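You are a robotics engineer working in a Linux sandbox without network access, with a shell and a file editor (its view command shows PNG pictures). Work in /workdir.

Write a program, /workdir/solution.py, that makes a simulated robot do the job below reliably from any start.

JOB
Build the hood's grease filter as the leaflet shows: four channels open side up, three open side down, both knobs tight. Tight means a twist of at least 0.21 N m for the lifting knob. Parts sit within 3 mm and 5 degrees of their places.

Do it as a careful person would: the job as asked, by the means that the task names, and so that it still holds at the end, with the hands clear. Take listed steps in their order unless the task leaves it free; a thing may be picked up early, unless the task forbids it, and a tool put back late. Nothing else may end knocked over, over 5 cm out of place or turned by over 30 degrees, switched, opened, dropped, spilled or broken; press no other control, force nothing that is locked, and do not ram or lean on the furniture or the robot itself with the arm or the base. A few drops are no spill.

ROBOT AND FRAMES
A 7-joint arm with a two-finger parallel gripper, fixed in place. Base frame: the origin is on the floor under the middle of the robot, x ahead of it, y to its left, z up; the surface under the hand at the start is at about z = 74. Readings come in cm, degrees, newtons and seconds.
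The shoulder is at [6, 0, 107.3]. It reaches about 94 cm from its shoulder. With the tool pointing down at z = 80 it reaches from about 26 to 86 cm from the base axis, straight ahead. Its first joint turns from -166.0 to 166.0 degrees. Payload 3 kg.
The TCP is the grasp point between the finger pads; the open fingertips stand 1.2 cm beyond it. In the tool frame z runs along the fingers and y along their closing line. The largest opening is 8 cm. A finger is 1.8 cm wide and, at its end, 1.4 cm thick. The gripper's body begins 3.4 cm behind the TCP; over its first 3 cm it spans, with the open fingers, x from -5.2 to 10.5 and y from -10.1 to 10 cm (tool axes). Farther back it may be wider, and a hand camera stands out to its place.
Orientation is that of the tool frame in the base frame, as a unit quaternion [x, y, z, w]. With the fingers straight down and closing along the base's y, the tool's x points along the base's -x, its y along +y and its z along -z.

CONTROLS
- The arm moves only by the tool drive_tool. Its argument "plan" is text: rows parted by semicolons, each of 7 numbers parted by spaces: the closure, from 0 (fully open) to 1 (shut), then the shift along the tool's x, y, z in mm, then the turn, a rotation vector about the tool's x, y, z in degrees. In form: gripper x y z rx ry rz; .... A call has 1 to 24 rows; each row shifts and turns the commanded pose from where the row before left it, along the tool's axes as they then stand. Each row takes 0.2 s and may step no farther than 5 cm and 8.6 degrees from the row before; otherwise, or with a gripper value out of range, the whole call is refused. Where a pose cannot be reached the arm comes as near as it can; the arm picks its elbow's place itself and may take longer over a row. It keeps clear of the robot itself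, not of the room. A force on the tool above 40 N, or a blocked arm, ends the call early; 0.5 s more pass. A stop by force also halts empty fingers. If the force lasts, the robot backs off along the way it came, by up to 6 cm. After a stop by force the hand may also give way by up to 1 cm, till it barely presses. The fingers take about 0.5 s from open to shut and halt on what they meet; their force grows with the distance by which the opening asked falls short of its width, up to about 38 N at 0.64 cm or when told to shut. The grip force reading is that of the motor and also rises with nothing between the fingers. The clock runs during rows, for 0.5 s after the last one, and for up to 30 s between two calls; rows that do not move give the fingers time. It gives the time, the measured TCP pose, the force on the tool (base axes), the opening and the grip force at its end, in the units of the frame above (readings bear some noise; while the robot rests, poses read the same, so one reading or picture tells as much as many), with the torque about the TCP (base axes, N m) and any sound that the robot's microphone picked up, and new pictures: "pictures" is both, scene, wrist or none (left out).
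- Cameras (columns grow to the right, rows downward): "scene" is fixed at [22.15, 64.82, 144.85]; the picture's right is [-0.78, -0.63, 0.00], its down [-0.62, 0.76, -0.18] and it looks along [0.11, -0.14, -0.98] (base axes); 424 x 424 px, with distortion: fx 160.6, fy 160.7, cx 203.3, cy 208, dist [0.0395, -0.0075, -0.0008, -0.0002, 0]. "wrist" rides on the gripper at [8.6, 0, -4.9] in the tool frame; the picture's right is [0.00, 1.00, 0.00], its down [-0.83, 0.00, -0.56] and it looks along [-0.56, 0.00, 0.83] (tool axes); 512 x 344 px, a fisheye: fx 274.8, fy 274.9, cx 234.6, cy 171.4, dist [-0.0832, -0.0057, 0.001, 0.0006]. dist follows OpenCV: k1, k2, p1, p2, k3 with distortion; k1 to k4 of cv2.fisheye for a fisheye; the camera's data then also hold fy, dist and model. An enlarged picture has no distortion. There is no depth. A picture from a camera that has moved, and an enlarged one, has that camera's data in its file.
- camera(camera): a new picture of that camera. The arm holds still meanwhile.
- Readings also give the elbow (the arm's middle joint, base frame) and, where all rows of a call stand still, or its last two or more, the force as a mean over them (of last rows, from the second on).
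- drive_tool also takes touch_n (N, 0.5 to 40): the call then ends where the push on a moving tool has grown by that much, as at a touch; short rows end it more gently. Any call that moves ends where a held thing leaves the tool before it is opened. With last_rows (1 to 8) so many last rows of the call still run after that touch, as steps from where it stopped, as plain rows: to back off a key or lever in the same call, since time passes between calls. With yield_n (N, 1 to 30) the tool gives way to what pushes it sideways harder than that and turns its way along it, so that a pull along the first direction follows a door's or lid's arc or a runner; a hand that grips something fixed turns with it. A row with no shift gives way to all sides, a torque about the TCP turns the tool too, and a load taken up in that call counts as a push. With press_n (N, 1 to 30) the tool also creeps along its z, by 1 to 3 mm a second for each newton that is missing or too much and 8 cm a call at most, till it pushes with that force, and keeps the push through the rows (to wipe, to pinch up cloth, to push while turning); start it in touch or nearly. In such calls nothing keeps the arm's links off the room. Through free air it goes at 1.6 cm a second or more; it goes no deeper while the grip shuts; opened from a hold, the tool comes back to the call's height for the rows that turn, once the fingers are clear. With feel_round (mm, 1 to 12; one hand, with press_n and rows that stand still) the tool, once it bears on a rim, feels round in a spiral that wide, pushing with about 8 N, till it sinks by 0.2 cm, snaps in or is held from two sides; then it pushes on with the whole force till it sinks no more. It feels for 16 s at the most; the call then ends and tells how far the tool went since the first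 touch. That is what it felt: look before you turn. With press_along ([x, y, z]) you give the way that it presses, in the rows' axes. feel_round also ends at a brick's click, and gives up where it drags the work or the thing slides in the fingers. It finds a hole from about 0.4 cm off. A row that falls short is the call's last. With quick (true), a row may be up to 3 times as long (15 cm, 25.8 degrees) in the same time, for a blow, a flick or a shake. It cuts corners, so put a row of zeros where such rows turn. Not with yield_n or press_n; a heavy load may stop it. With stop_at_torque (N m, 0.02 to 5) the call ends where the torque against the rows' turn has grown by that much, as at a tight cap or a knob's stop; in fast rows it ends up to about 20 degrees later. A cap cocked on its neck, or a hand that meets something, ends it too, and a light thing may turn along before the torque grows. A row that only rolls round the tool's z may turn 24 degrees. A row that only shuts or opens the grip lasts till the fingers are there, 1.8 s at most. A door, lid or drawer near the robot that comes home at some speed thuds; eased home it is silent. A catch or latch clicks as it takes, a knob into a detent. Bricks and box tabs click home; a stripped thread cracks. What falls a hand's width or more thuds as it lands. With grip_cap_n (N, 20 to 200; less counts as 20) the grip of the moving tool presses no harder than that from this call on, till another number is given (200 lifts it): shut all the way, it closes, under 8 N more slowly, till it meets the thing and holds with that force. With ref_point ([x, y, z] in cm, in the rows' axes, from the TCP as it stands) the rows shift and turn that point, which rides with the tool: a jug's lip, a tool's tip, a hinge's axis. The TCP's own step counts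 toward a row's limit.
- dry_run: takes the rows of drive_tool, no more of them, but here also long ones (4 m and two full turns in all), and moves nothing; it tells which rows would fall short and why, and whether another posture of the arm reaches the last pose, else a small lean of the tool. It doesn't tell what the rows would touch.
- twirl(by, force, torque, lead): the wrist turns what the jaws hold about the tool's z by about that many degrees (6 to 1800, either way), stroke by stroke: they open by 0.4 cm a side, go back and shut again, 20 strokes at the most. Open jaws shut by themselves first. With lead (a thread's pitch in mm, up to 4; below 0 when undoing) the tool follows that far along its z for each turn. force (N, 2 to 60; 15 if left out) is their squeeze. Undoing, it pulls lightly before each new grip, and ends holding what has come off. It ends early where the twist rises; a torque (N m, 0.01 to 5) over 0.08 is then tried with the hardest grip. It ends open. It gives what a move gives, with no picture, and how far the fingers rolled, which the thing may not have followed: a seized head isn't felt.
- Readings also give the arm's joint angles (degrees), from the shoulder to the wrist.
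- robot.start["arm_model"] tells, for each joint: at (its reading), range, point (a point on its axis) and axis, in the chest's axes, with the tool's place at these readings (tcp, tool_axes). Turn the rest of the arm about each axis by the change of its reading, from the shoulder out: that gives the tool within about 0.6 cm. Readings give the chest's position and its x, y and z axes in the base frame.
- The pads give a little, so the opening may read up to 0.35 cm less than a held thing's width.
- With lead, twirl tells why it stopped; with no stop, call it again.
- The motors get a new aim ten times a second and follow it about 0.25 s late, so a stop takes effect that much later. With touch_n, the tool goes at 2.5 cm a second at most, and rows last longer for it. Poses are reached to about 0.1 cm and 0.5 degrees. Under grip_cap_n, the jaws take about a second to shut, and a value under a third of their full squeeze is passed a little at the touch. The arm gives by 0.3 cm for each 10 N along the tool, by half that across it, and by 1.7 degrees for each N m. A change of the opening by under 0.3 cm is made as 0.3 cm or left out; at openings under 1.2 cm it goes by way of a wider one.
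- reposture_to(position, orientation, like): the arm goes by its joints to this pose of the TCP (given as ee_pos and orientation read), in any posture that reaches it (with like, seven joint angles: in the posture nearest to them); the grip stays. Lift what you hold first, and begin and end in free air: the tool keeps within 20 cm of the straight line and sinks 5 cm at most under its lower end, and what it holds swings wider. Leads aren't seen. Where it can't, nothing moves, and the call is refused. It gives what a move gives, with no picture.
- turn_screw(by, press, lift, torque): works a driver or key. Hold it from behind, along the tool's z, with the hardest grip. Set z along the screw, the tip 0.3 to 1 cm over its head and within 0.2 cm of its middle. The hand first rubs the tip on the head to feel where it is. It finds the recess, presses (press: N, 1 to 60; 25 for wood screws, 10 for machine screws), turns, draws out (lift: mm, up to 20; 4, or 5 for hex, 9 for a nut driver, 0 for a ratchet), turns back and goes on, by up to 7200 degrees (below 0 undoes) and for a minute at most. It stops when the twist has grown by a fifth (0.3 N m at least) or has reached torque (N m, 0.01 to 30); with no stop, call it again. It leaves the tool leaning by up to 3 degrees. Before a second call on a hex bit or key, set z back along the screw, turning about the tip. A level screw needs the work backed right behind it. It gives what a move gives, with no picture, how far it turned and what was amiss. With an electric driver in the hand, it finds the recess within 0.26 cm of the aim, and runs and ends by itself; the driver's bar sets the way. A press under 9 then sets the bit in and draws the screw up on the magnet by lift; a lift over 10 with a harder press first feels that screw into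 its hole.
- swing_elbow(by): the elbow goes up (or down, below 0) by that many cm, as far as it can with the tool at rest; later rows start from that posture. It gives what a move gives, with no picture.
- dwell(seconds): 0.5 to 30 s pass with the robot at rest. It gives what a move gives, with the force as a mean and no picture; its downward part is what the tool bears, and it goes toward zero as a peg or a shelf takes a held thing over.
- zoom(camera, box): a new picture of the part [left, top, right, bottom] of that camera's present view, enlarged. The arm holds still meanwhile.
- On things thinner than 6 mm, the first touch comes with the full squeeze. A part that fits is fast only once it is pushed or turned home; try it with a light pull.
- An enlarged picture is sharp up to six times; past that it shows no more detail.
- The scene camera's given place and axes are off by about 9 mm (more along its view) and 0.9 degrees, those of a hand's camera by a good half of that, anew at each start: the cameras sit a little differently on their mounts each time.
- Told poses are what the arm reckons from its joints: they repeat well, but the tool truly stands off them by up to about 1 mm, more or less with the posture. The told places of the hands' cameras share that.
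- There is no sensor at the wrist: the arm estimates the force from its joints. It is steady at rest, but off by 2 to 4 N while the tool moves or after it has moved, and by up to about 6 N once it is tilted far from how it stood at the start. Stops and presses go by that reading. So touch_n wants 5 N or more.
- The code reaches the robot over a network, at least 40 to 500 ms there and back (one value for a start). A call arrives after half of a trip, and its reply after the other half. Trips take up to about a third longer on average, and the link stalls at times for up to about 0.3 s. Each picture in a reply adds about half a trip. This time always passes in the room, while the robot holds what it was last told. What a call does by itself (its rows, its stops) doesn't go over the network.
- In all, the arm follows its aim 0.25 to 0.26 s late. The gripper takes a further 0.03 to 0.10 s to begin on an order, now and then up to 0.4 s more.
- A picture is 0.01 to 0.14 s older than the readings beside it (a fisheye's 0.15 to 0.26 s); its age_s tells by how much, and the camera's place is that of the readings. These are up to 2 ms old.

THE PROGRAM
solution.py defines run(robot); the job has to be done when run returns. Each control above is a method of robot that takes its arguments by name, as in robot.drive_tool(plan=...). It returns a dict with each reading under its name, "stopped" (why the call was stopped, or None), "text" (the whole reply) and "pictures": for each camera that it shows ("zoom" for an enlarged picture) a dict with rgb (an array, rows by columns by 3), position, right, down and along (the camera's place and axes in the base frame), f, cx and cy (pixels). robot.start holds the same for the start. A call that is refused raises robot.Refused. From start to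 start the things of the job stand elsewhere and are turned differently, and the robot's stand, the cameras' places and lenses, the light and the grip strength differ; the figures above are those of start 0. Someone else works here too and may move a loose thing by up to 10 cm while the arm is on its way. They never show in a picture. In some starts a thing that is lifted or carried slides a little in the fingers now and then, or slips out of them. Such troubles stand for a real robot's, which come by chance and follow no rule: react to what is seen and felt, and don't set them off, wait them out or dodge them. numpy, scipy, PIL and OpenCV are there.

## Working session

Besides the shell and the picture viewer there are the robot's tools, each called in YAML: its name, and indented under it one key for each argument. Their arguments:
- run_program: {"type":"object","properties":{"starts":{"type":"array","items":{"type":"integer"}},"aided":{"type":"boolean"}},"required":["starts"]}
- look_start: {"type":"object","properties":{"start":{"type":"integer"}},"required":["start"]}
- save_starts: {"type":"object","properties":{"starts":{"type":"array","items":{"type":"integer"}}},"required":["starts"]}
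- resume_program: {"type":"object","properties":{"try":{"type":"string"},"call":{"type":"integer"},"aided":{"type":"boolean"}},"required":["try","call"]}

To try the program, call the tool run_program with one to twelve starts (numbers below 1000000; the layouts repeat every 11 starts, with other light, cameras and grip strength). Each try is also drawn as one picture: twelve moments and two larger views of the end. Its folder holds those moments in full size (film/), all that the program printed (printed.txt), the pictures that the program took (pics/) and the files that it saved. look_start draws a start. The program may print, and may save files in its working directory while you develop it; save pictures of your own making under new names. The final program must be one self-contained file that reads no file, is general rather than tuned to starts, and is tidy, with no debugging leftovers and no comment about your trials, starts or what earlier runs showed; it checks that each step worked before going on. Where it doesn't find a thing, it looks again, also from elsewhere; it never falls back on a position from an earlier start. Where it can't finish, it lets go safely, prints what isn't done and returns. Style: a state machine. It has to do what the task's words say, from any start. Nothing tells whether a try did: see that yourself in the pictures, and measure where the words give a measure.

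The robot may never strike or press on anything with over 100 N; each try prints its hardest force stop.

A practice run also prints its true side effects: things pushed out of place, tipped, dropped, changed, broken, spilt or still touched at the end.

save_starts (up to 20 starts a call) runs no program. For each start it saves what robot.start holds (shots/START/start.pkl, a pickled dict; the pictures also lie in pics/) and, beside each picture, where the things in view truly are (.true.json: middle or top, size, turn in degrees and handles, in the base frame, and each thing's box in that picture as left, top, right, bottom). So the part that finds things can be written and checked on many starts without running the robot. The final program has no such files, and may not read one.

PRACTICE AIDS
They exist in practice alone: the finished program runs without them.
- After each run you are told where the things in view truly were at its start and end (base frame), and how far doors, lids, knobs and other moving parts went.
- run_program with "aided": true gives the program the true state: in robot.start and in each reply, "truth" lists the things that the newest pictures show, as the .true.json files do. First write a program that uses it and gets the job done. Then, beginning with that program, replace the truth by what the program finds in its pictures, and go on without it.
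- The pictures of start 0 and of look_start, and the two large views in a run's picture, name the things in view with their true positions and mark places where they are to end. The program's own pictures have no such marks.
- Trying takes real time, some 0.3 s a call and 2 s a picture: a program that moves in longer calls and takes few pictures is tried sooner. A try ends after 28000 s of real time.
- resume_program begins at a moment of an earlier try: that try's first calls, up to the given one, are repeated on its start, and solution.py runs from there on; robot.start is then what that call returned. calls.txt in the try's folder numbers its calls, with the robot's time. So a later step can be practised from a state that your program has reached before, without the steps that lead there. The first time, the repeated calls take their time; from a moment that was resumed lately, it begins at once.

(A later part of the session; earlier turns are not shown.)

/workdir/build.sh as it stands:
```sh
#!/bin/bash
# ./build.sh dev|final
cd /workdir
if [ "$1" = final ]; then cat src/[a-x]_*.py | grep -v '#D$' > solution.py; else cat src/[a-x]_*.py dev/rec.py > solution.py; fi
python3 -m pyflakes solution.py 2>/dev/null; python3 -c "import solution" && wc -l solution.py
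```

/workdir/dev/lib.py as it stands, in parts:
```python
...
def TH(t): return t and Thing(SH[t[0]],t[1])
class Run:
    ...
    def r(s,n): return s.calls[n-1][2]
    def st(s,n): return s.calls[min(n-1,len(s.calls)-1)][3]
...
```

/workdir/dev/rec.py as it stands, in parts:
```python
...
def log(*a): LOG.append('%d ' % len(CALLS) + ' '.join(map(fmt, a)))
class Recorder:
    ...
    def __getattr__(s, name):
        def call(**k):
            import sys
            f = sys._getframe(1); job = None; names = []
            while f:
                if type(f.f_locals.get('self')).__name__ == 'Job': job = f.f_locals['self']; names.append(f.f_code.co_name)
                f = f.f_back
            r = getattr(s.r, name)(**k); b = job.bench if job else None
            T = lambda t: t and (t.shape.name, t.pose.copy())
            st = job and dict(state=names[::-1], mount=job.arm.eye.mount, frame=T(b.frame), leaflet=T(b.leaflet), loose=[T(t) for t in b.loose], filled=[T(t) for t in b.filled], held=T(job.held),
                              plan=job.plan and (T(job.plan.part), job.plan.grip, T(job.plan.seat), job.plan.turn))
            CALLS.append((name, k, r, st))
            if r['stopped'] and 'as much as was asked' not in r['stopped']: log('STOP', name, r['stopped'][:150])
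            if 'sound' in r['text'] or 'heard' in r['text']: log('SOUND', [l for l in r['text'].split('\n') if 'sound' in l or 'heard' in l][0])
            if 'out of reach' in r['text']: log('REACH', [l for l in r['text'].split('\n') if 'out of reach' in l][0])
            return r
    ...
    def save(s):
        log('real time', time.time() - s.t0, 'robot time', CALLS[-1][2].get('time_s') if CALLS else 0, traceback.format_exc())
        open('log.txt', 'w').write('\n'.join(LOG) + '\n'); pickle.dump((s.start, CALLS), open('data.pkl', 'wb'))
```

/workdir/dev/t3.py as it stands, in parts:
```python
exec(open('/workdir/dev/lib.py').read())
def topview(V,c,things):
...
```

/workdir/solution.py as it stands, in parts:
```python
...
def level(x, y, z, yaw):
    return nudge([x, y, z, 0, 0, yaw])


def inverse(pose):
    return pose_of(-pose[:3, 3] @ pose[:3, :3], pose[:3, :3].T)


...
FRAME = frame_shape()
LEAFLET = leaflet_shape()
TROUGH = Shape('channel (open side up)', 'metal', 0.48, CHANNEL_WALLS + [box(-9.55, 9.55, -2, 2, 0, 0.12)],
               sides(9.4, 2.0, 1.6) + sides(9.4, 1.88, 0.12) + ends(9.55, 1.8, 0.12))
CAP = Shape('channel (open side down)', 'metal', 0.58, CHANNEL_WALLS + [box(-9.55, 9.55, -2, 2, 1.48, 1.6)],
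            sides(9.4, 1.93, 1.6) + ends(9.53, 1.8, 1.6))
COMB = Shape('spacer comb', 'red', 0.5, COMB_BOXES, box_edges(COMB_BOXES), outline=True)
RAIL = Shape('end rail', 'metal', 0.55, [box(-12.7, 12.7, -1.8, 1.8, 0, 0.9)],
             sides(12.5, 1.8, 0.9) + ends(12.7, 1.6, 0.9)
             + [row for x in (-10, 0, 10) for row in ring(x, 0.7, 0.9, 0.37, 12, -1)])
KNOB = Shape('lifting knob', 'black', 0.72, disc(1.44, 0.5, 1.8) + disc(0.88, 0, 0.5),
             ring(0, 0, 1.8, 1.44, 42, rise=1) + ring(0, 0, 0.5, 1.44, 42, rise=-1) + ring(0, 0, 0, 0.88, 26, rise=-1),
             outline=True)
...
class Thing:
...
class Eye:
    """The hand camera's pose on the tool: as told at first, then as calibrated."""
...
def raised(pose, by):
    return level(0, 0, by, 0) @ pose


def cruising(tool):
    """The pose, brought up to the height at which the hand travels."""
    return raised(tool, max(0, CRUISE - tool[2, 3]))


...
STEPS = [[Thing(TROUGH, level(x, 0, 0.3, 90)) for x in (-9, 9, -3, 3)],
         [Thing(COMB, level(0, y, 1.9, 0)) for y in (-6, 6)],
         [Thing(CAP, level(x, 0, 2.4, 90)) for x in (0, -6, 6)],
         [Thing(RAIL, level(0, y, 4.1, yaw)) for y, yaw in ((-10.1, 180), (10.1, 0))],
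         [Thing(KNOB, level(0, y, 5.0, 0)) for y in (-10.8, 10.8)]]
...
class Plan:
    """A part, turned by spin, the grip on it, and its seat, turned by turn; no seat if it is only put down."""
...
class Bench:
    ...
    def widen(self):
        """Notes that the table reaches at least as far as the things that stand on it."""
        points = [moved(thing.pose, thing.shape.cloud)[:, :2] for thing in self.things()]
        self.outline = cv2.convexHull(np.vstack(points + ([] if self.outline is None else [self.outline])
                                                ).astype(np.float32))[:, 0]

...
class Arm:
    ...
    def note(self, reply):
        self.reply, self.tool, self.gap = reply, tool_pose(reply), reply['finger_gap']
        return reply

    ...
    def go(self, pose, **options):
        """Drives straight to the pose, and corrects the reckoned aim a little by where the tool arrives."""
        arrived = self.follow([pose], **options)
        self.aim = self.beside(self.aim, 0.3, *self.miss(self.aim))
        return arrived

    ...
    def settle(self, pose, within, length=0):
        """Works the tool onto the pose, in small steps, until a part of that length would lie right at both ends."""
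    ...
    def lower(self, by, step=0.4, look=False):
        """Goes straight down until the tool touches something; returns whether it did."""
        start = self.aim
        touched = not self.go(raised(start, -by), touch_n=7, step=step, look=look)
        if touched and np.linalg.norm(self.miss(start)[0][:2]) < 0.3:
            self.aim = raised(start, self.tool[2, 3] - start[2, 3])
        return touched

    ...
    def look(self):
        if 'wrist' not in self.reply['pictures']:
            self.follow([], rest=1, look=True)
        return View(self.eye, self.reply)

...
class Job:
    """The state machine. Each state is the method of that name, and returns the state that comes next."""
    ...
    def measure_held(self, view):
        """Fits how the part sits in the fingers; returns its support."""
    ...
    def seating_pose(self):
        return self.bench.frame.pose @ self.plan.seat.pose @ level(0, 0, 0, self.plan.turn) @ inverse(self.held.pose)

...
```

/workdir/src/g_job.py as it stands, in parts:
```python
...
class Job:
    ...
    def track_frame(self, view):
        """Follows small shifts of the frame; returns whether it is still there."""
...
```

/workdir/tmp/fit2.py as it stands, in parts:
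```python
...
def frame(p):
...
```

```bash
cd /workdir && grep -l -i twirl runs/*/printed.txt runs/*/calls.txt runs/*/solution.py | head; for d in runs/006_start9 runs/007_start9; do grep -i -A3 "twirl\|rolled" $d/printed.txt | cut -c1-600 | tail -24; done; cat dev/ex6.py | tail -24; grep inserted runs/012_start20/log.txt runs/013*/log.txt | grep -v knob | cut -c1-160
```

```text
runs/006_start9/calls.txt
runs/007_start9/calls.txt
runs/006_start9/solution.py
runs/007_start9/solution.py
runs/011_start20/solution.py
runs/012_start20/solution.py
runs/013_start12/solution.py
runs/013_start14/solution.py
runs/013_start15/solution.py
runs/013_start16/solution.py
fingers rolled: 280.0
strokes: 3
stopped: the grip shut on nothing
dict_keys(['stopped', 'text', 'time_s', 'ee_pos', 'orientation', 'wrist_force', 'mean force', 'moment', 'finger_gap', 'grasp_force', 'joint angles', 'elbow', 'chest position', 'chest axes', 'stops so far', 'fingers rolled', 'strokes', 'truth', 'pictures'])
[{'name': 'filter frame', 'centre': [49.4, 20.8, 77.2], 'size': [26.2, 23.8, 6.5], 'yaw': 176.0, 'tilt': 0, 'foot_top_z': [74.0, 80.5]}, {'name': 'baffle channel', 'centre': [52.3, 20.4, 75.1], 'size': [4.0, 19.1, 1.6], 'yaw': 176.0, 'tilt': 0, 'foot_top_z': [74.3, 75.9]}, {'name': 'baffle channel', 'centre': [46.4, 21.0, 75.1], 'size': [4.0, 19.1, 1.6], 'yaw': -4.0, 'tilt': 0, 'foot_top_z': [74.3, 75.9]}, {'name': 'baffle channel', 'centre': [58.3, 20.3, 75.1], 'size': [4.0, 19.1, 1.6], 'yaw': -4.0, 'tilt': 0, 'foot_top_z': [74.3, 75.9]}, {'name': 'baffle channel', 'centre': [40.5, 21.3, 75.1
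time_s: 346.6 | ee_pos: [50.08, 31.4, 81.19] | orientation: [0.036, 0.999, -0.002, 0.0] | wrist_force: [-0.6, 0.5, 0.2] | mean force: [-0.55, 0.72, 0.26] | moment: [-0.09, -0.09, 0.06] | finger_gap: 4.53 | grasp_force: 0.2 | joint angles: [42.3, 25.0, -6.3, 128.4, 5.6, 27.0, 35.7] | elbow: [22.0, 13.29, 132.52] | chest position: [0.0, 0.01, 107.31] | chest axes: [[1.0, 0.0, 0.0], [0.0, 1.0, 0.0], [0.0, 0.0, 1.0]] | fingers rolled: 180.0 | strokes: 3
   TRUTH [('filter f', [49.4, 20.7, 77.2], 176.0, 0, [74.0, 80.5]), ('lifting ', [50.1, 31.5, 80.4], -6.0, 0, [79.5, 81.3])]
time_s: 375.7 | ee_pos: [50.03, 31.39, 81.25] | orientation: [0.04, 0.999, 0.0, 0.0] | wrist_force: [-0.7, 0.6, 0.5] | mean force: [-0.79, 0.72, 0.57] | moment: [-0.12, -0.24, 0.22] | finger_gap: 4.53 | grasp_force: 0.1 | joint angles: [43.4, 24.9, -7.3, 128.7, 6.8, 26.8, 35.3] | elbow: [21.8, 13.5, 132.51] | chest position: [0.0, 0.01, 107.31] | chest axes: [[1.0, 0.0, 0.0], [0.0, 1.0, 0.0], [0.0, 0.0, 1.0]] | fingers rolled: 360.0 | strokes: 4
   TRUTH [('filter f', [49.4, 20.7, 77.2], 176.0, 0, [74.0, 80.5]), ('lifting ', [50.1, 31.5, 80.3], -7.0, 0, [79.4, 81.2])]
time_s: 426.5 | ee_pos: [50.07, 31.32, 81.35] | orientation: [0.049, 0.999, 0.003, 0.002] | wrist_force: [-1.1, 1.2, -0.1] | mean force: [-0.91, 1.35, 0.15] | moment: [-0.19, -0.06, 0.03] | finger_gap: 4.53 | grasp_force: 0.0 | joint angles: [44.0, 24.7, -7.9, 128.9, 7.6, 26.5, 35.6] | elbow: [21.59, 13.49, 132.6] | chest position: [0.0, 0.01, 107.31] | chest axes: [[1.0, 0.0, 0.0], [0.0, 1.0, 0.0], [0.0, 0.0, 1.0]] | fingers rolled: 720.0 | strokes: 6
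   TRUTH [('filter f', [49.4, 20.7, 77.2], 176.0, 0, [74.0, 80.5]), ('lifting ', [50.1, 31.5, 80.1], -8.0, 0, [79.2, 81.0])]
time_s: 496.8 | ee_pos: [50.06, 31.25, 81.5] | orientation: [-0.242, 0.97, 0.002, -0.001] | wrist_force: [-1.7, 1.1, 0.4] | mean force: [-1.53, 0.98, 0.44] | moment: [-0.13, -0.14, 0.07] | finger_gap: 4.53 | grasp_force: 0.1 | joint angles: [39.6, 24.3, -3.9, 128.8, 4.1, 27.0, 4.4] | elbow: [22.2, 12.6, 132.69] | chest position: [0.0, 0.01, 107.31] | chest axes: [[1.0, 0.0, 0.0], [0.0, 1.0, 0.0], [0.0, 0.0, 1.0]] | fingers rolled: 900.0 | strokes: 8 | stopped: the twist at the wrist rose to the torque asked for
   TRUTH [('filter f', [49.4, 20.6, 77.2], 176.0, 0, [74.0, 80.5]), ('lifting ', [50.1, 31.4, 79.9], 166.0, 0, [79.0, 80.8])]
21 go [50.06 31.25 87.5 ] err [ 0.   -0.01  0.03] [0. 0. 0.] [ 39.9  16.4  -4.4 129.4   2.7  34.3   5.4] [-0.4, 0.1, 0.0] [0.04, 0.01, 0.03] 4.83 0.0  
def run(robot):
    a = Arm(robot)
    F = level(49.46, 20.81, TABLE, 176.5); stud = moved(F, [0, 10.8, 6.5]); inward = heading(F[:3, 3] - stud)
    def trav(p, **k): a.follow([tool_at(n) for n in waypoints([stance(a.aim), stance(p)])], **k)
    out = []
    P = [(0, 6), (0, 8), (0, 9.3), (0, 10.0), (0, 10.6), (1.6, 8), (2.2, 8), (2.8, 8), (3.6, 8), (-1.6, 8), (-2.2, 8), (-2.8, 8), (-3.6, 8), (-5, 8), (-4.5, 4), (-5.2, 2), (-5.2, 0), (3.5, 4.5), (4.5, 3), (5, 2), (5.5, 0), (7, 0), (8.6, 0), (10, 0), (10.9, 0), (8.6, 1.4), (8.6, 2.0), (8.6, 2.6), (8.6, 3.4), (0, -9.3), (0, -10.2)]
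    for x, y in P:
        for s in (1, -1):
            stud = moved(F, [0, s * 10.8, 6.5]); out_dir = heading(stud - F[:3, 3])
            yaw = out_dir + np.degrees(np.arctan2(y, x))
            T = upright(*(stud - np.hypot(x, y) * direction(out_dir))[:2], 83, yaw)
            if spare_reach(T) > 0: break
        trav(T, opening=0.0); a.go(raised(T, -5)); t = a.lower(2.6, force=5)
        out.append('%s:%s' % ((x, y), '%.2f' % (80.5 - a.tool[2, 3]) if t else '-')); a.go(T)
    print(*out)
    # press and drag a rail, a comb, a channel, a knob
    for name, c, yaw, h, gap, d in (('rail', (73.2, -16.3), 75, .9, 6, (-4, -3)), ('comb', (59.0, 50.5), 90, 1.7, 4.6, (-3, 0)), ('channel', (45.1, -15.3), 82 + 90, 1.6, 6, (0, -4)), ('knob', (37.2, -27.5), 90, 1.8, 0, (0, -4))):
        T = upright(*c, 84, yaw + 90)
        if spare_reach(T) < 0: T = upright(*c, 84, yaw - 90)
        trav(upright(45, 0, 86, 180)); trav(T, opening=gap); a.go(raised(T, -84 + 74 + h + 2)); t = a.lower(1.5, force=6)
        z = a.tool[2, 3]; f0 = a.reply['wrist_force']
        a.go(level(*d, 0, 0) @ a.aim, step=.5, press_n=6); f1 = a.reply['wrist_force']; z1 = a.tool[2, 3]; st = a.reply['stopped']
        a.aim = a.tool; a.go(raised(a.tool, 8), look=True)
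        print(name, t, z, z1, f0, f1, st, [(t['centre'], t['yaw'], t['tilt']) for t in a.reply['truth'] if name in t['name'] and np.linalg.norm(np.array(t['centre'][:2]) - c) < 7])
runs/012_start20/log.txt:35 inserted channel (open side up) [-9.00 0.00 0.30] True 0.65 d[0.01 -0.04 -0.65 -0.12 -0.24 -0.23] [-1.90 0.80 0.10]
runs/012_start20/log.txt:43 inserted channel (open side up) [-9.00 0.00 0.30] True 0.19 d[-0.02 -0.06 -0.19 0.07 -0.22 0.09] [-2.10 1.40 -0.60]
runs/012_start20/log.txt:67 inserted channel (open side up) [9.00 0.00 0.30] True 0.11 d[0.08 -0.03 -0.11 -0.05 -0.52 -0.16] [0.00 3.30 0.50]
runs/012_start20/log.txt:88 inserted channel (open side up) [-3.00 0.00 0.30] True -0.01 d[-0.02 0.05 0.01 0.06 0.14 0.01] [-3.20 0.80 2.50]
runs/012_start20/log.txt:106 inserted channel (open side up) [3.00 0.00 0.30] True 0.06 d[-0.00 -0.02 -0.06 -0.07 0.28 -0.05] [0.50 0.30 -0.60]
runs/012_start20/log.txt:131 inserted spacer comb [0.00 -6.00 1.90] True 0.14 d[-0.03 0.01 -0.14 -0.24 -0.45 0.05] [-0.50 1.40 -0.60]
runs/012_start20/log.txt:157 inserted spacer comb [0.00 6.00 1.90] True 0.07 d[-0.01 0.05 -0.07 0.05 -0.45 0.18] [-0.90 0.40 0.90]
runs/012_start20/log.txt:180 inserted channel (open side down) [0.00 0.00 2.40] True -0.17 d[-0.02 -0.05 0.17 0.12 -0.02 -0.23] [-1.90 2.40 2.20]
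runs/012_start20/log.txt:211 inserted channel (open side down) [-6.00 0.00 2.40] True -0.28 d[-0.00 -0.05 0.28 -0.05 0.10 -0.02] [0.30 1.30 1.40]
runs/012_start20/log.txt:243 inserted channel (open side down) [6.00 0.00 2.40] True -0.17 d[-0.02 0.06 0.17 -0.15 -0.07 0.26] [0.60 1.30 1.20]
runs/012_start20/log.txt:275 inserted end rail [0.00 -10.10 4.10] True 0.11 d[-0.05 0.03 -0.11 -0.06 0.05 0.07] [-0.90 0.60 1.40]
runs/012_start20/log.txt:324 inserted end rail [0.00 10.10 4.10] True 0.12 d[0.06 -0.07 -0.12 -0.04 -0.08 0.03] [-0.80 3.70 -0.40]
runs/013_start12/log.txt:40 inserted channel (open side up) [-9.00 0.00 0.30] True 0.14 d[0.00 -0.07 -0.14 0.05 -0.32 0.09] [0.50 -1.40 -1.40]
runs/013_start14/log.txt:46 inserted channel (open side up) [-9.00 0.00 0.30] True 0.03 d[0.08 -0.04 -0.03 -0.12 0.05 0.16] [-0.60 2.20 -0.80]
runs/013_start14/log.txt:76 inserted channel (open side up) [9.00 0.00 0.30] True 0.16 d[0.07 -0.07 -0.16 0.08 -0.16 0.15] [-1.10 2.30 -1.20]
runs/013_start14/log.txt:95 inserted channel (open side up) [-3.00 0.00 0.30] True 3.30 d[-0.16 -0.02 -3.30 -0.29 0.05 0.04] [0.00 1.70 -1.20]
runs/013_start14/log.txt:107 inserted channel (open side up) [-3.00 0.00 0.30] True 0.25 d[-0.02 -0.09 -0.25 -0.01 -0.18 -0.07] [0.60 1.90 -1.00]
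runs/013_start14/log.txt:163 inserted channel (open side up) [3.00 0.00 0.30] True -0.01 d[0.02 -0.04 0.01 0.17 0.21 -0.07] [-0.60 1.90 0.20]
runs/013_start14/log.txt:184 inserted spacer comb [0.00 -6.00 1.90] True 0.12 d[-0.02 -0.03 -0.12 0.08 -0.52 0.16] [1.00 2.70 -0.20]
runs/013_start14/log.txt:205 inserted spacer comb [0.00 6.00 1.90] True 0.12 d[-0.01 -0.04 -0.12 0.29 -0.50 0.05] [0.80 2.60 -0.50]
runs/013_start14/log.txt:228 inserted channel (open side down) [0.00 0.00 2.40] True -0.01 d[0.01 -0.04 0.01 0.12 -0.03 -0.23] [0.10 1.40 2.50]
runs/013_start14/log.txt:251 inserted channel (open side down) [-6.00 0.00 2.40] True 0.02 d[-0.05 0.06 -0.02 0.26 -0.22 0.19] [-0.40 2.30 0.50]
runs/013_start14/log.txt:285 inserted channel (open side down) [6.00 0.00 2.40] True -0.15 d[-0.01 -0.01 0.15 -0.16 0.06 -0.17] [0.90 2.80 1.40]
runs/013_start14/log.txt:310 inserted end rail [0.00 -10.10 4.10] True 0.10 d[-0.02 -0.08 -0.10 0.16 0.03 0.22] [0.40 1.50 2.50]
runs/013_start14/log.txt:342 inserted end rail [0.00 10.10 4.10] True 0.10 d[0.09 0.01 -0.10 -0.04 -0.07 -0.13] [1.10 2.50 -0.10]
runs/013_start15/log.txt:42 inserted channel (open side up) [-9.00 0.00 0.30] True 0.07 d[-0.04 0.08 -0.07 0.07 0.13 -0.10] [1.20 2.00 0.80]
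runs/013_start15/log.txt:65 inserted channel (open side up) [9.00 0.00 0.30] True 0.05 d[0.06 -0.10 -0.05 0.38 -0.25 0.11] [0.30 2.70 2.40]
runs/013_start15/log.txt:88 inserted channel (open side up) [-3.00 0.00 0.30] True 0.10 d[-0.11 -0.02 -0.10 -0.32 -0.06 0.15] [0.30 2.70 2.20]
runs/013_start15/log.txt:104 inserted channel (open side up) [3.00 0.00 0.30] True -0.05 d[-0.02 -0.05 0.05 0.30 0.27 -0.11] [-1.20 0.90 4.50]
runs/013_start15/log.txt:130 inserted spacer comb [0.00 -6.00 1.90] True 0.36 d[0.09 0.03 -0.36 -0.23 -0.24 0.40] [-1.30 1.30 -0.60]
runs/013_start15/log.txt:144 inserted spacer comb [0.00 -6.00 1.90] True 0.16 d[-0.01 -0.02 -0.16 -0.31 -0.40 -0.02] [-0.20 1.50 0.70]
runs/013_start15/log.txt:173 inserted spacer comb [0.00 6.00 1.90] True 1.93 d[-0.03 -0.02 -1.93 -0.09 -0.24 0.30] [-1.80 1.70 0.30]
runs/013_start15/log.txt:187 inserted spacer comb [0.00 6.00 1.90] True 2.22 d[0.06 -0.08 -2.22 -0.22 -0.10 0.10] [-0.90 1.60 1.20]
runs/013_start15/log.txt:197 inserted spacer comb [0.00 6.00 1.90] True 0.07 d[-0.01 -0.02 -0.07 -0.10 -0.60 0.14] [-0.60 2.80 1.70]
runs/013_start15/log.txt:219 inserted channel (open side down) [0.00 0.00 2.40] True 0.02 d[0.01 -0.01 -0.02 -0.35 0.11 0.10] [-3.40 0.30 3.50]
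runs/013_start15/log.txt:245 inserted channel (open side down) [-6.00 0.00 2.40] True -0.12 d[0.06 0.01 0.12 0.17 0.05 0.13] [0.90 0.70 2.70]
runs/013_start15/log.txt:262 inserted channel (open side down) [6.00 0.00 2.40] True -0.01 d[0.00 -0.09 0.01 0.05 0.16 0.13] [0.00 0.20 3.60]
runs/013_start15/log.txt:279 inserted end rail [0.00 -10.10 4.10] True 0.09 d[-0.03 0.02 -0.09 -0.15 -0.12 -0.22] [-0.20 0.40 2.10]
runs/013_start15/log.txt:301 inserted end rail [0.00 10.10 4.10] True 2.53 d[0.00 -0.00 -2.53 -0.05 0.16 -0.04] [-1.00 1.80 1.80]
runs/013_start15/log.txt:315 inserted end rail [0.00 10.10 4.10] True 2.48 d[0.05 0.00 -2.48 0.00 -0.17 -0.32] [-0.90 0.50 2.80]
runs/013_start15/log.txt:329 inserted end rail [0.00 10.10 4.10] True 2.48 d[-0.02 -0.02 -2.48 -0.03 -0.19 -0.27] [-1.70 0.20 0.60]
runs/013_start15/log.txt:338 inserted end rail [0.00 10.10 4.10] True 2.48 d[0.02 0.03 -2.48 0.18 -0.03 -0.09] [1.70 1.90 2.00]
runs/013_start15/log.txt:352 inserted end rail [0.00 10.10 4.10] True 2.48 d[0.03 0.04 -2.48 -0.10 0.10 0.14] [1.20 1.40 0.40]
runs/013_start15/log.txt:362 inserted end rail [0.00 10.10 4.10] True 2.47 d[0.02 0.00 -2.47 -0.09 -0.38 -0.04] [-1.20 2.50 2.80]
runs/013_start15/log.txt:370 inserted end rail [0.00 10.10 4.10] True 2.50 d[0.01 0.02 -2.50 -0.07 -0.12 -0.07] [-2.40 2.10 0.90]
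runs/013_start15/log.txt:376 inserted end rail [0.00 10.10 4.10] True 2.49 d[0.09 0.01 -2.48 0.05 0.01 -0.00] [0.30 1.90 2.40]
runs/013_start15/log.txt:383 inserted end rail [0.00 10.10 4.10] True 2.50 d[0.09 -0.01 -2.50 -0.18 0.22 -0.02] [0.50 1.50 -0.90]
runs/013_start16/log.txt:30 inserted channel (open side up) [-9.00 0.00 0.30] True -0.15 d[-0.06 0.01 0.15 -0.15 -0.48 -0.01] [-0.40 -0.40 1.80]
runs/013_start16/log.txt:46 inserted channel (open side up) [9.00 0.00 0.30] True -0.10 d[-0.03 -0.03 0.10 -0.38 0.30 -0.05] [0.50 1.60 -0.20]
runs/013_start16/log.txt:69 inserted channel (open side up) [-3.00 0.00 0.30] True -0.06 d[-0.04 0.03 0.06 0.08 0.31 -0.04] [0.40 -0.50 1.40]
runs/013_start16/log.txt:111 inserted channel (open side up) [3.00 0.00 0.30] True 0.04 d[-0.02 0.02 -0.04 -0.27 0.31 0.10] [0.10 -1.70 2.20]
runs/013_start16/log.txt:134 inserted spacer comb [0.00 -6.00 1.90] True 0.11 d[0.10 -0.03 -0.11 0.19 -0.45 0.11] [1.60 -0.80 0.80]
```

```bash
cd /workdir && cat > dev/mk.py <<'E'
# python3 dev/mk.py RUN CALL snippet : solution.py that restores the job's state after that call and runs the snippet (job, arm, bench)
exec(open('/workdir/dev/lib.py').read())
R=Run(sys.argv[1]); n=int(sys.argv[2]); st=R.st(n+1)
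def lit(v):
    if isinstance(v,np.ndarray): return 'np.array(%r)'%v.tolist()
    if isinstance(v,dict): return '{'+','.join('%r:%s'%(k,lit(a)) for k,a in v.items())+'}'
    if isinstance(v,(list,tuple)): return '['+','.join(map(lit,v))+']'
    return repr(float(v)) if isinstance(v,np.floating) else repr(v)
snip=sys.argv[3]; snip=open(snip).read() if os.path.exists(snip) else snip
os.system('cd /workdir; ./build.sh dev >/dev/null')
op=R.calls[n-1][1].get('plan'); op=8*(1-float(op.split(';')[-1].split()[0])) if op else R.r(n)['finger_gap']
open('/workdir/solution.py','a').write('''
ST=%s; TOLD=%s; OPENING=%r
def run(robot):
    SH={s.name:s for s in (FRAME,LEAFLET,TROUGH,CAP,COMB,RAIL,KNOB)}; TH=lambda t: t and Thing(SH[t[0]],t[1])
    seat=lambda t: t and [s for step in STEPS for s in step if s.shape.name==t[0] and np.allclose(s.pose,t[1])][0]
    def init(s,r): s.told=TOLD; s.mount=ST['mount']
    Eye.__init__=init
    robot=Recorder(robot); robot.start.setdefault('pictures',{}); self=job=Job(robot); arm=job.arm; bench=job.bench; arm.opening=OPENING
    bench.frame,bench.leaflet,bench.loose,bench.filled,job.held=TH(ST['frame']),TH(ST['leaflet']),[TH(t) for t in ST['loose']],[seat(t) for t in ST['filled']],TH(ST['held']); bench.widen()
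    if ST.get('outline') is not None: bench.outline=ST['outline'].astype(np.float32)
    if p:=ST['plan']:
        part=TH(p[0]); part=min([q for q in bench.loose if np.linalg.norm(q.place-part.place)<1]+[part],key=lambda q:q is part)
        job.plan=Plan(part,p[4] if len(p)>4 else 0,p[1],seat(p[2]),p[3])
    try:
%s
    finally: robot.save()
'''%(lit(st),lit(R.eye.told),op,'\n'.join('        '+l for l in snip.split('\n'))))
print(st['state'],len(st['filled']),st['held'] and st['held'][0],R.r(n)['ee_pos'])
E
sed -i "s/T(job.plan.seat), job.plan.turn))/T(job.plan.seat), job.plan.turn, job.plan.spin), outline=b.outline)/" dev/rec.py
grep -n "knob" runs/012_start20/log.txt | head -5 | cut -c1-150; sed -n '/^33[0-9] /p;/^34[0-2] /p' runs/012_start20/log.txt | cut -c1-150
cat > tmp/s1.py <<'E'
job.held=Thing(KNOB,inverse(job.plan.grip))
view=arm.look(); job.measure_held(view)
tool=job.seating_pose()
for dx,dy in ((0,0),(0.2,0),(-0.2,0),(0,0.2),(0,-0.2)):
    t=level(dx,dy,0,0)@tool
    arm.go(raised(t,2.2)); arm.settle(raised(t,2.0),0.045); touched=arm.lower(2.5,step=0.2)
    log('try',dx,dy,touched,(tool,arm.tool),arm.reply['wrist_force'])
    if arm.tool[2,3]-tool[2,3]>1.0:
        t0=time.time(); r=arm.note(robot.drive_tool(plan='; '.join(['1 0 0 0 0 0 0']*3),press_n=8,feel_round=4)); arm.aim=arm.tool
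        log('felt',time.time()-t0,r['time_s'],(tool,arm.tool),r['wrist_force'],r['stopped'],r['text'].split('chest axes')[-1][60:].replace('\n',' | '))
    arm.go(raised(arm.aim,2.3-(arm.tool[2,3]-tool[2,3])),step=0.4); log('up',arm.gap,arm.reply['stopped'])
arm.go(cruising(arm.aim),look=True); job.measure_held(arm.look())
E
python3 dev/mk.py 012 341 tmp/s1.py
```

```text
4:17 parts e up)[44.2 -7.5] e up)[45.  37.7]  rail[ 59.  -12.7] down)[ 45.1 -15.3] down)[45.  -0.2]  comb[59.3 50.5] down)[45.2 46.2] e up)[42.5 55.4]
108:196 parts  rail[ 59.  -12.8] down)[44.6  5.4] down)[45.3 46.2]  rail[ 73.3 -16.4]  knob[ 44.2 -28.5]  knob[ 37.3 -27.6]
163:301 parts  rail[58.4 -6.5]  knob[ 44.2 -28.5]  knob[ 37.3 -27.7] e up)[31.5 74.5]
179:329 again lifting knob d[-0.03 0.19 0.00 0.00 0.00 5.59] 0.12
186:347 inserted lifting knob [0.00 -10.80 5.00] True 1.23 d[-0.07 0.00 -1.23 0.23 -0.23 0.20] [-1.50 0.20 3.10]
338 gripped 2.91 39.80 d[-0.01 -0.04 0.07 -0.45 0.14 -0.00]
340 held d[0.54 -0.04 -0.18 -0.36 2.05 -0.01] 0.92 [0.25 0.05 0.13 0.96 2.50 0.60]
340 == CARRY 11
341 held d[0.62 -0.04 -0.22 -0.38 1.67 -0.01] 0.92 [0.24 0.04 0.11 0.94 2.52 0.60]
341 frame d[-0.00 -0.07 0.00 0.00 0.00 0.05] 0.65 [0.04 0.02 0.00 0.00 0.00 0.18]
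341 == INSERT 11
['run', 'insert'] 11 lifting knob [48.75, 9.91, 83.94]
```

resume_program:
  try: "012_start20"
  call: 341

```text
start 20: the program ran to its end; ended at 810 s after 29 calls; force stops 0; side effects: gf knob1 is still touched; picture: runs/014_start20/film.png
truly, at the start (base frame, cm): filter frame middle [49.5, 20.8, 77.2], turned 176.0 degrees; baffle channel middle [45.0, 37.7, 74.8], turned -92.0 degrees; baffle channel middle [44.2, -7.5, 74.8], turned -88.0 degrees; baffle channel middle [42.4, 55.2, 74.8], turned -100.0 degrees; baffle channel middle [37.4, 73.1, 74.8], turned 166.0 degrees; baffle channel middle [45.0, -0.2, 74.8], turned 91.0 degrees; baffle channel middle [45.2, 46.3, 74.8], turned 98.0 degrees; baffle channel middle [45.1, -15.3, 74.8], turned 82.0 degrees; spacer comb middle [59.0, 50.5, 74.8], turned -90.0 degrees; end rail middle [58.9, -12.7, 74.4], turned -90.0 degrees; spacer comb middle [73.9, 52.0, 74.8], turned 163.0 degrees; end rail middle [73.2, -16.3, 74.4], turned -105.0 degrees; lifting knob middle [44.1, -28.4, 74.9], turned 179.0 degrees; lifting knob middle [37.2, -27.5, 74.9], turned 101.0 degrees
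truly, at the end (base frame, cm): filter frame middle [49.2, 20.8, 77.2], turned 175.0 degrees; baffle channel middle [52.2, 20.5, 75.1], turned 175.0 degrees; baffle channel middle [40.2, 21.5, 75.1], turned -5.0 degrees; baffle channel middle [46.1, 20.9, 75.1], turned 175.0 degrees; baffle channel middle [58.1, 19.9, 75.1], turned 175.0 degrees; baffle channel middle [55.1, 20.2, 77.2], turned 175.0 degrees; baffle channel middle [43.2, 21.2, 77.2], turned 175.0 degrees; baffle channel middle [49.2, 20.8, 77.2], turned 175.0 degrees; spacer comb middle [48.7, 14.8, 76.7], turned 175.0 degrees; end rail middle [50.0, 30.7, 78.6], turned -5.0 degrees; spacer comb middle [49.8, 26.7, 76.7], turned 175.0 degrees; end rail middle [48.4, 10.7, 78.6], turned 175.0 degrees; lifting knob middle [44.1, -28.4, 74.9], turned 179.0 degrees; lifting knob middle [48.3, 10.0, 83.2], turned 160.0 degrees; leaflet middle [79.3, 20.6, 87.3], turned -98.0 degrees
```

```bash
cd /workdir && cut -c1-700 runs/014_start20/log.txt
```

```text
0 held d[-0.00 0.00 0.01 0.00 -0.00 0.00] 0.91
4 try 0 0 True d[-0.00 0.01 -1.47 0.10 0.05 -0.16] [-1.20 1.40 0.90]
5 STOP drive_tool stopped in row 3: it sank and bears again, or is held from two sides; the commanded pose is now the measured one
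5 felt 11.47 745.00 d[-0.16 0.12 -0.52 0.00 -0.00 -0.06] [-0.70 1.80 3.10] stopped in row 3: it sank and bears again, or is held from two sides; the commanded pose is now the measured one d in row 3: it sank and bears again, or is held from two sides; the commanded pose is now the measured one
6 up 2.85 None
9 try 0.20 0 True d[-0.14 -0.24 -1.45 -0.05 0.10 -0.06] [-1.90 1.80 -1.00]
10 STOP drive_tool stopped in row 3: it sank and bears again, or is held from two sides; the commanded pose is now the measured one
10 felt 16.97 757.80 d[-0.14 0.17 -0.54 0.00 -0.00 -0.06] [-1.60 1.00 -1.60] stopped in row 3: it sank and bears again, or is held from two sides; the commanded pose is now the measured one d in row 3: it sank and bears again, or is held from two sides; the commanded pose is now the measured one
11 up 2.85 None
16 try -0.20 0 True d[0.08 0.20 -1.44 -0.05 0.10 -0.16] [-3.20 1.50 5.50]
17 STOP drive_tool stopped in row 3: it sank and bears again, or is held from two sides; the commanded pose is now the measured one
17 felt 11.34 771.70 d[-0.04 0.27 -0.55 -0.10 -0.05 -0.16] [-0.50 2.60 2.20] stopped in row 3: it sank and bears again, or is held from two sides; the commanded pose is now the measured one d in row 3: it sank and bears again, or is held from two sides; the commanded pose is now the measured one
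18 up 2.85 None
21 try 0 0.20 True d[-0.21 0.05 -1.44 0.05 -0.10 -0.16] [0.30 1.60 1.10]
22 STOP drive_tool stopped in row 3: it sank and bears again, or is held from two sides; the commanded pose is now the measured one
22 felt 17.22 784.40 d[0.04 0.43 -0.53 -0.05 0.10 0.19] [-0.90 1.80 0.10] stopped in row 3: it sank and bears again, or is held from two sides; the commanded pose is now the measured one d in row 3: it sank and bears again, or is held from two sides; the commanded pose is now the measured one
23 up 2.85 None
26 try 0 -0.20 True d[0.10 -0.14 -1.43 -0.05 0.10 -0.32] [-1.90 2.90 1.20]
27 STOP drive_tool stopped in row 3: it sank and bears again, or is held from two sides; the commanded pose is now the measured one
27 felt 40.08 805.70 d[0.05 0.43 -0.52 0.00 0.00 -0.22] [-1.20 0.10 1.60] stopped in row 3: it sank and bears again, or is held from two sides; the commanded pose is now the measured one d in row 3: it sank and bears again, or is held from two sides; the commanded pose is now the measured one
28 up 2.85 None
29 held d[-0.00 0.00 0.05 0.00 -0.00 0.00] 0.90
29 real time 156.01 robot time 809.50 NoneType: None
```

```bash
cd /workdir && sed -n '/^26[0-9] /p;/^27[0-9] /p' runs/012_start20/log.txt | cut -c1-150
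cat > tmp/s1.py <<'E'
for dx,dy,yaw in ((0.18,0,0),(0,-0.2,0),(0,0,0.8),(-0.1,0.1,-1.2)):
    side=job.bench.frame.pose@job.plan.seat.pose@level(0,0,0,job.plan.turn)@job.plan.grip
    arm.go(cruising(side@level(5,4.5,0,0)),look=True); view=arm.look(); job.measure_held(view); job.track_frame(view)
    tool=job.seating_pose(); S=bench.frame.pose@job.plan.seat.pose
    t=S@level(dx,dy,0,yaw)@inverse(S)@tool
    arm.go(cruising(t)); arm.go(raised(t,2.9)); arm.settle(raised(t,2.9),0.045,25); touched=arm.lower(3.6,step=0.2)
    log('try',dx,dy,yaw,touched,(tool,arm.tool),arm.reply['wrist_force'])
    for k in range(2):
      if arm.tool[2,3]-tool[2,3]>0.3:
        t0=time.time(); r=arm.note(robot.drive_tool(plan='; '.join(['1 0 0 0 0 0 0']*3),press_n=8,feel_round=3)); arm.aim=arm.tool
        log('felt',time.time()-t0,r['time_s'],(tool,arm.tool),r['wrist_force'],r['moment'])
    arm.go(raised(arm.aim,3.3-(arm.tool[2,3]-tool[2,3])),step=0.4); log('up',arm.gap,arm.reply['stopped']); arm.go(cruising(arm.aim))
arm.go(cruising(side@level(5,4.5,0,0)),look=True); view=arm.look(); job.measure_held(view); job.track_frame(view)
E
python3 dev/mk.py 012 268 tmp/s1.py
```

```text
261 held d[0.08 0.03 0.13 0.24 0.03 -0.04] 0.73 [0.03 0.02 0.04 0.92 0.30 0.13]
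261 == CARRY 9
262 held d[0.07 0.03 0.13 0.28 -0.04 -0.01] 0.71 [0.03 0.02 0.04 0.93 0.29 0.15]
262 frame d[-0.06 -0.08 0.00 0.00 0.00 0.03] 0.75 [0.01 0.07 0.00 0.00 0.00 0.18]
262 == INSERT 9
275 inserted end rail [0.00 -10.10 4.10] True 0.11 d[-0.05 0.03 -0.11 -0.06 0.05 0.07] [-0.90 0.60 1.40]
277 == VERIFY 9
278 frame d[0.01 -0.04 0.00 0.00 0.00 -0.08] 0.51 [0.07 0.08 0.00 0.00 0.00 0.34]
278 == CHOOSE 10
278 == PICK 10
279 again end rail d[-0.13 -0.02 0.00 0.00 0.00 0.10] 0.36
['run', 'insert'] 9 end rail [47.68, 10.8, 82.21]
```

```bash
cd /workdir && python3 dev/mk.py 012 262 tmp/s1.py
```

```text
['run', 'insert'] 9 end rail [42.86, 11.24, 84.02]
```

resume_program:
  try: "012_start20"
  call: 262

```text
start 20: the program ran to its end; ended at 680 s after 58 calls; force stops 0; side effects: gf rail1 is still touched; picture: runs/015_start20/film.png
truly, at the start (base frame, cm): filter frame middle [49.5, 20.8, 77.2], turned 176.0 degrees; baffle channel middle [45.0, 37.7, 74.8], turned -92.0 degrees; baffle channel middle [44.2, -7.5, 74.8], turned -88.0 degrees; baffle channel middle [42.4, 55.2, 74.8], turned -100.0 degrees; baffle channel middle [37.4, 73.1, 74.8], turned 166.0 degrees; baffle channel middle [45.0, -0.2, 74.8], turned 91.0 degrees; baffle channel middle [45.2, 46.3, 74.8], turned 98.0 degrees; baffle channel middle [45.1, -15.3, 74.8], turned 82.0 degrees; spacer comb middle [59.0, 50.5, 74.8], turned -90.0 degrees; end rail middle [58.9, -12.7, 74.4], turned -90.0 degrees; spacer comb middle [73.9, 52.0, 74.8], turned 163.0 degrees; end rail middle [73.2, -16.3, 74.4], turned -105.0 degrees; lifting knob middle [44.1, -28.4, 74.9], turned 179.0 degrees; lifting knob middle [37.2, -27.5, 74.9], turned 101.0 degrees
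truly, at the end (base frame, cm): filter frame middle [49.5, 20.8, 77.2], turned 176.0 degrees; baffle channel middle [52.5, 20.6, 75.1], turned 176.0 degrees; baffle channel middle [40.5, 21.4, 75.1], turned -4.0 degrees; baffle channel middle [46.4, 21.0, 75.1], turned 176.0 degrees; baffle channel middle [58.4, 20.2, 75.1], turned 176.0 degrees; baffle channel middle [55.4, 20.4, 77.2], turned 176.0 degrees; baffle channel middle [43.5, 21.2, 77.2], turned 176.0 degrees; baffle channel middle [49.5, 20.9, 77.2], turned 176.0 degrees; spacer comb middle [49.1, 14.9, 76.7], turned 176.0 degrees; end rail middle [58.9, -12.7, 74.4], turned -90.0 degrees; spacer comb middle [49.9, 26.8, 76.7], turned 176.0 degrees; end rail middle [44.1, 15.5, 82.8], turned 176.0 degrees; lifting knob middle [44.1, -28.4, 74.9], turned 179.0 degrees; lifting knob middle [37.2, -27.5, 74.9], turned 101.0 degrees; leaflet middle [79.3, 20.6, 87.3], turned -98.0 degrees
```

```bash
cd /workdir && cut -c1-200 runs/015_start20/log.txt
```

```text
1 held d[0.07 0.03 0.14 0.26 -0.03 -0.02] 0.75
1 frame d[0.04 0.05 0.00 0.00 0.00 0.06] 0.85
13 try 0.18 0 0 True d[0.12 0.01 -0.10 0.03 -0.08 -0.09] [-0.60 2.20 0.90]
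14 up 3.56 None
16 held d[0.09 0.04 -0.22 0.25 -0.90 -0.03] 0.73
16 frame d[-0.01 0.00 0.00 0.00 0.00 0.02] 0.82
28 try 0 -0.20 0 True d[-0.06 0.22 -2.52 -0.01 -0.01 0.17] [-2.10 1.40 0.90]
29 STOP drive_tool stopped in row 3: it sank and bears again, or is held from two sides; the commanded pose is now the measured one
29 felt 9.12 624.80 d[0.10 0.07 -0.10 -0.01 -0.24 0.17] [-1.20 1.70 1.80] [0.04 0.12 0.08]
30 up 3.56 None
32 held d[0.09 0.04 -0.23 0.26 -1.09 -0.02] 0.73
32 frame d[0.03 0.01 0.00 0.00 0.00 -0.03] 0.82
40 try 0 0 0.80 True d[-0.06 -0.04 -0.73 -0.24 -0.15 -0.79] [-1.70 1.70 0.10]
41 STOP drive_tool stopped in row 3: it sank and bears again, or is held from two sides; the commanded pose is now the measured one
41 felt 6.10 647.90 d[-0.01 0.01 -0.07 0.22 -0.28 -0.34] [-2.40 1.90 2.50] [0.10 0.04 0.09]
42 up 3.56 None
44 held d[0.10 0.04 -0.22 0.27 -1.43 -0.11] 0.71
44 frame d[-0.00 0.03 0.00 0.00 0.00 -0.01] 0.82
54 try -0.10 0.10 -1.20 True d[-0.14 -0.07 -2.41 -0.22 -0.05 1.24] [-4.60 2.90 6.50]
55 STOP drive_tool stopped in row 3: it sank and bears again, or is held from two sides; the commanded pose is now the measured one
55 felt 7.56 673.20 d[0.01 -0.09 -0.09 -0.13 -0.17 -0.13] [-1.40 3.10 0.60] [-0.20 -0.28 0.17]
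56 up 3.56 None
58 held d[0.10 0.04 -0.20 0.25 -1.42 -0.02] 0.72
58 frame d[0.05 -0.03 0.00 0.00 0.00 0.14] 0.82
58 real time 111.69 robot time 679.50 NoneType: None
```

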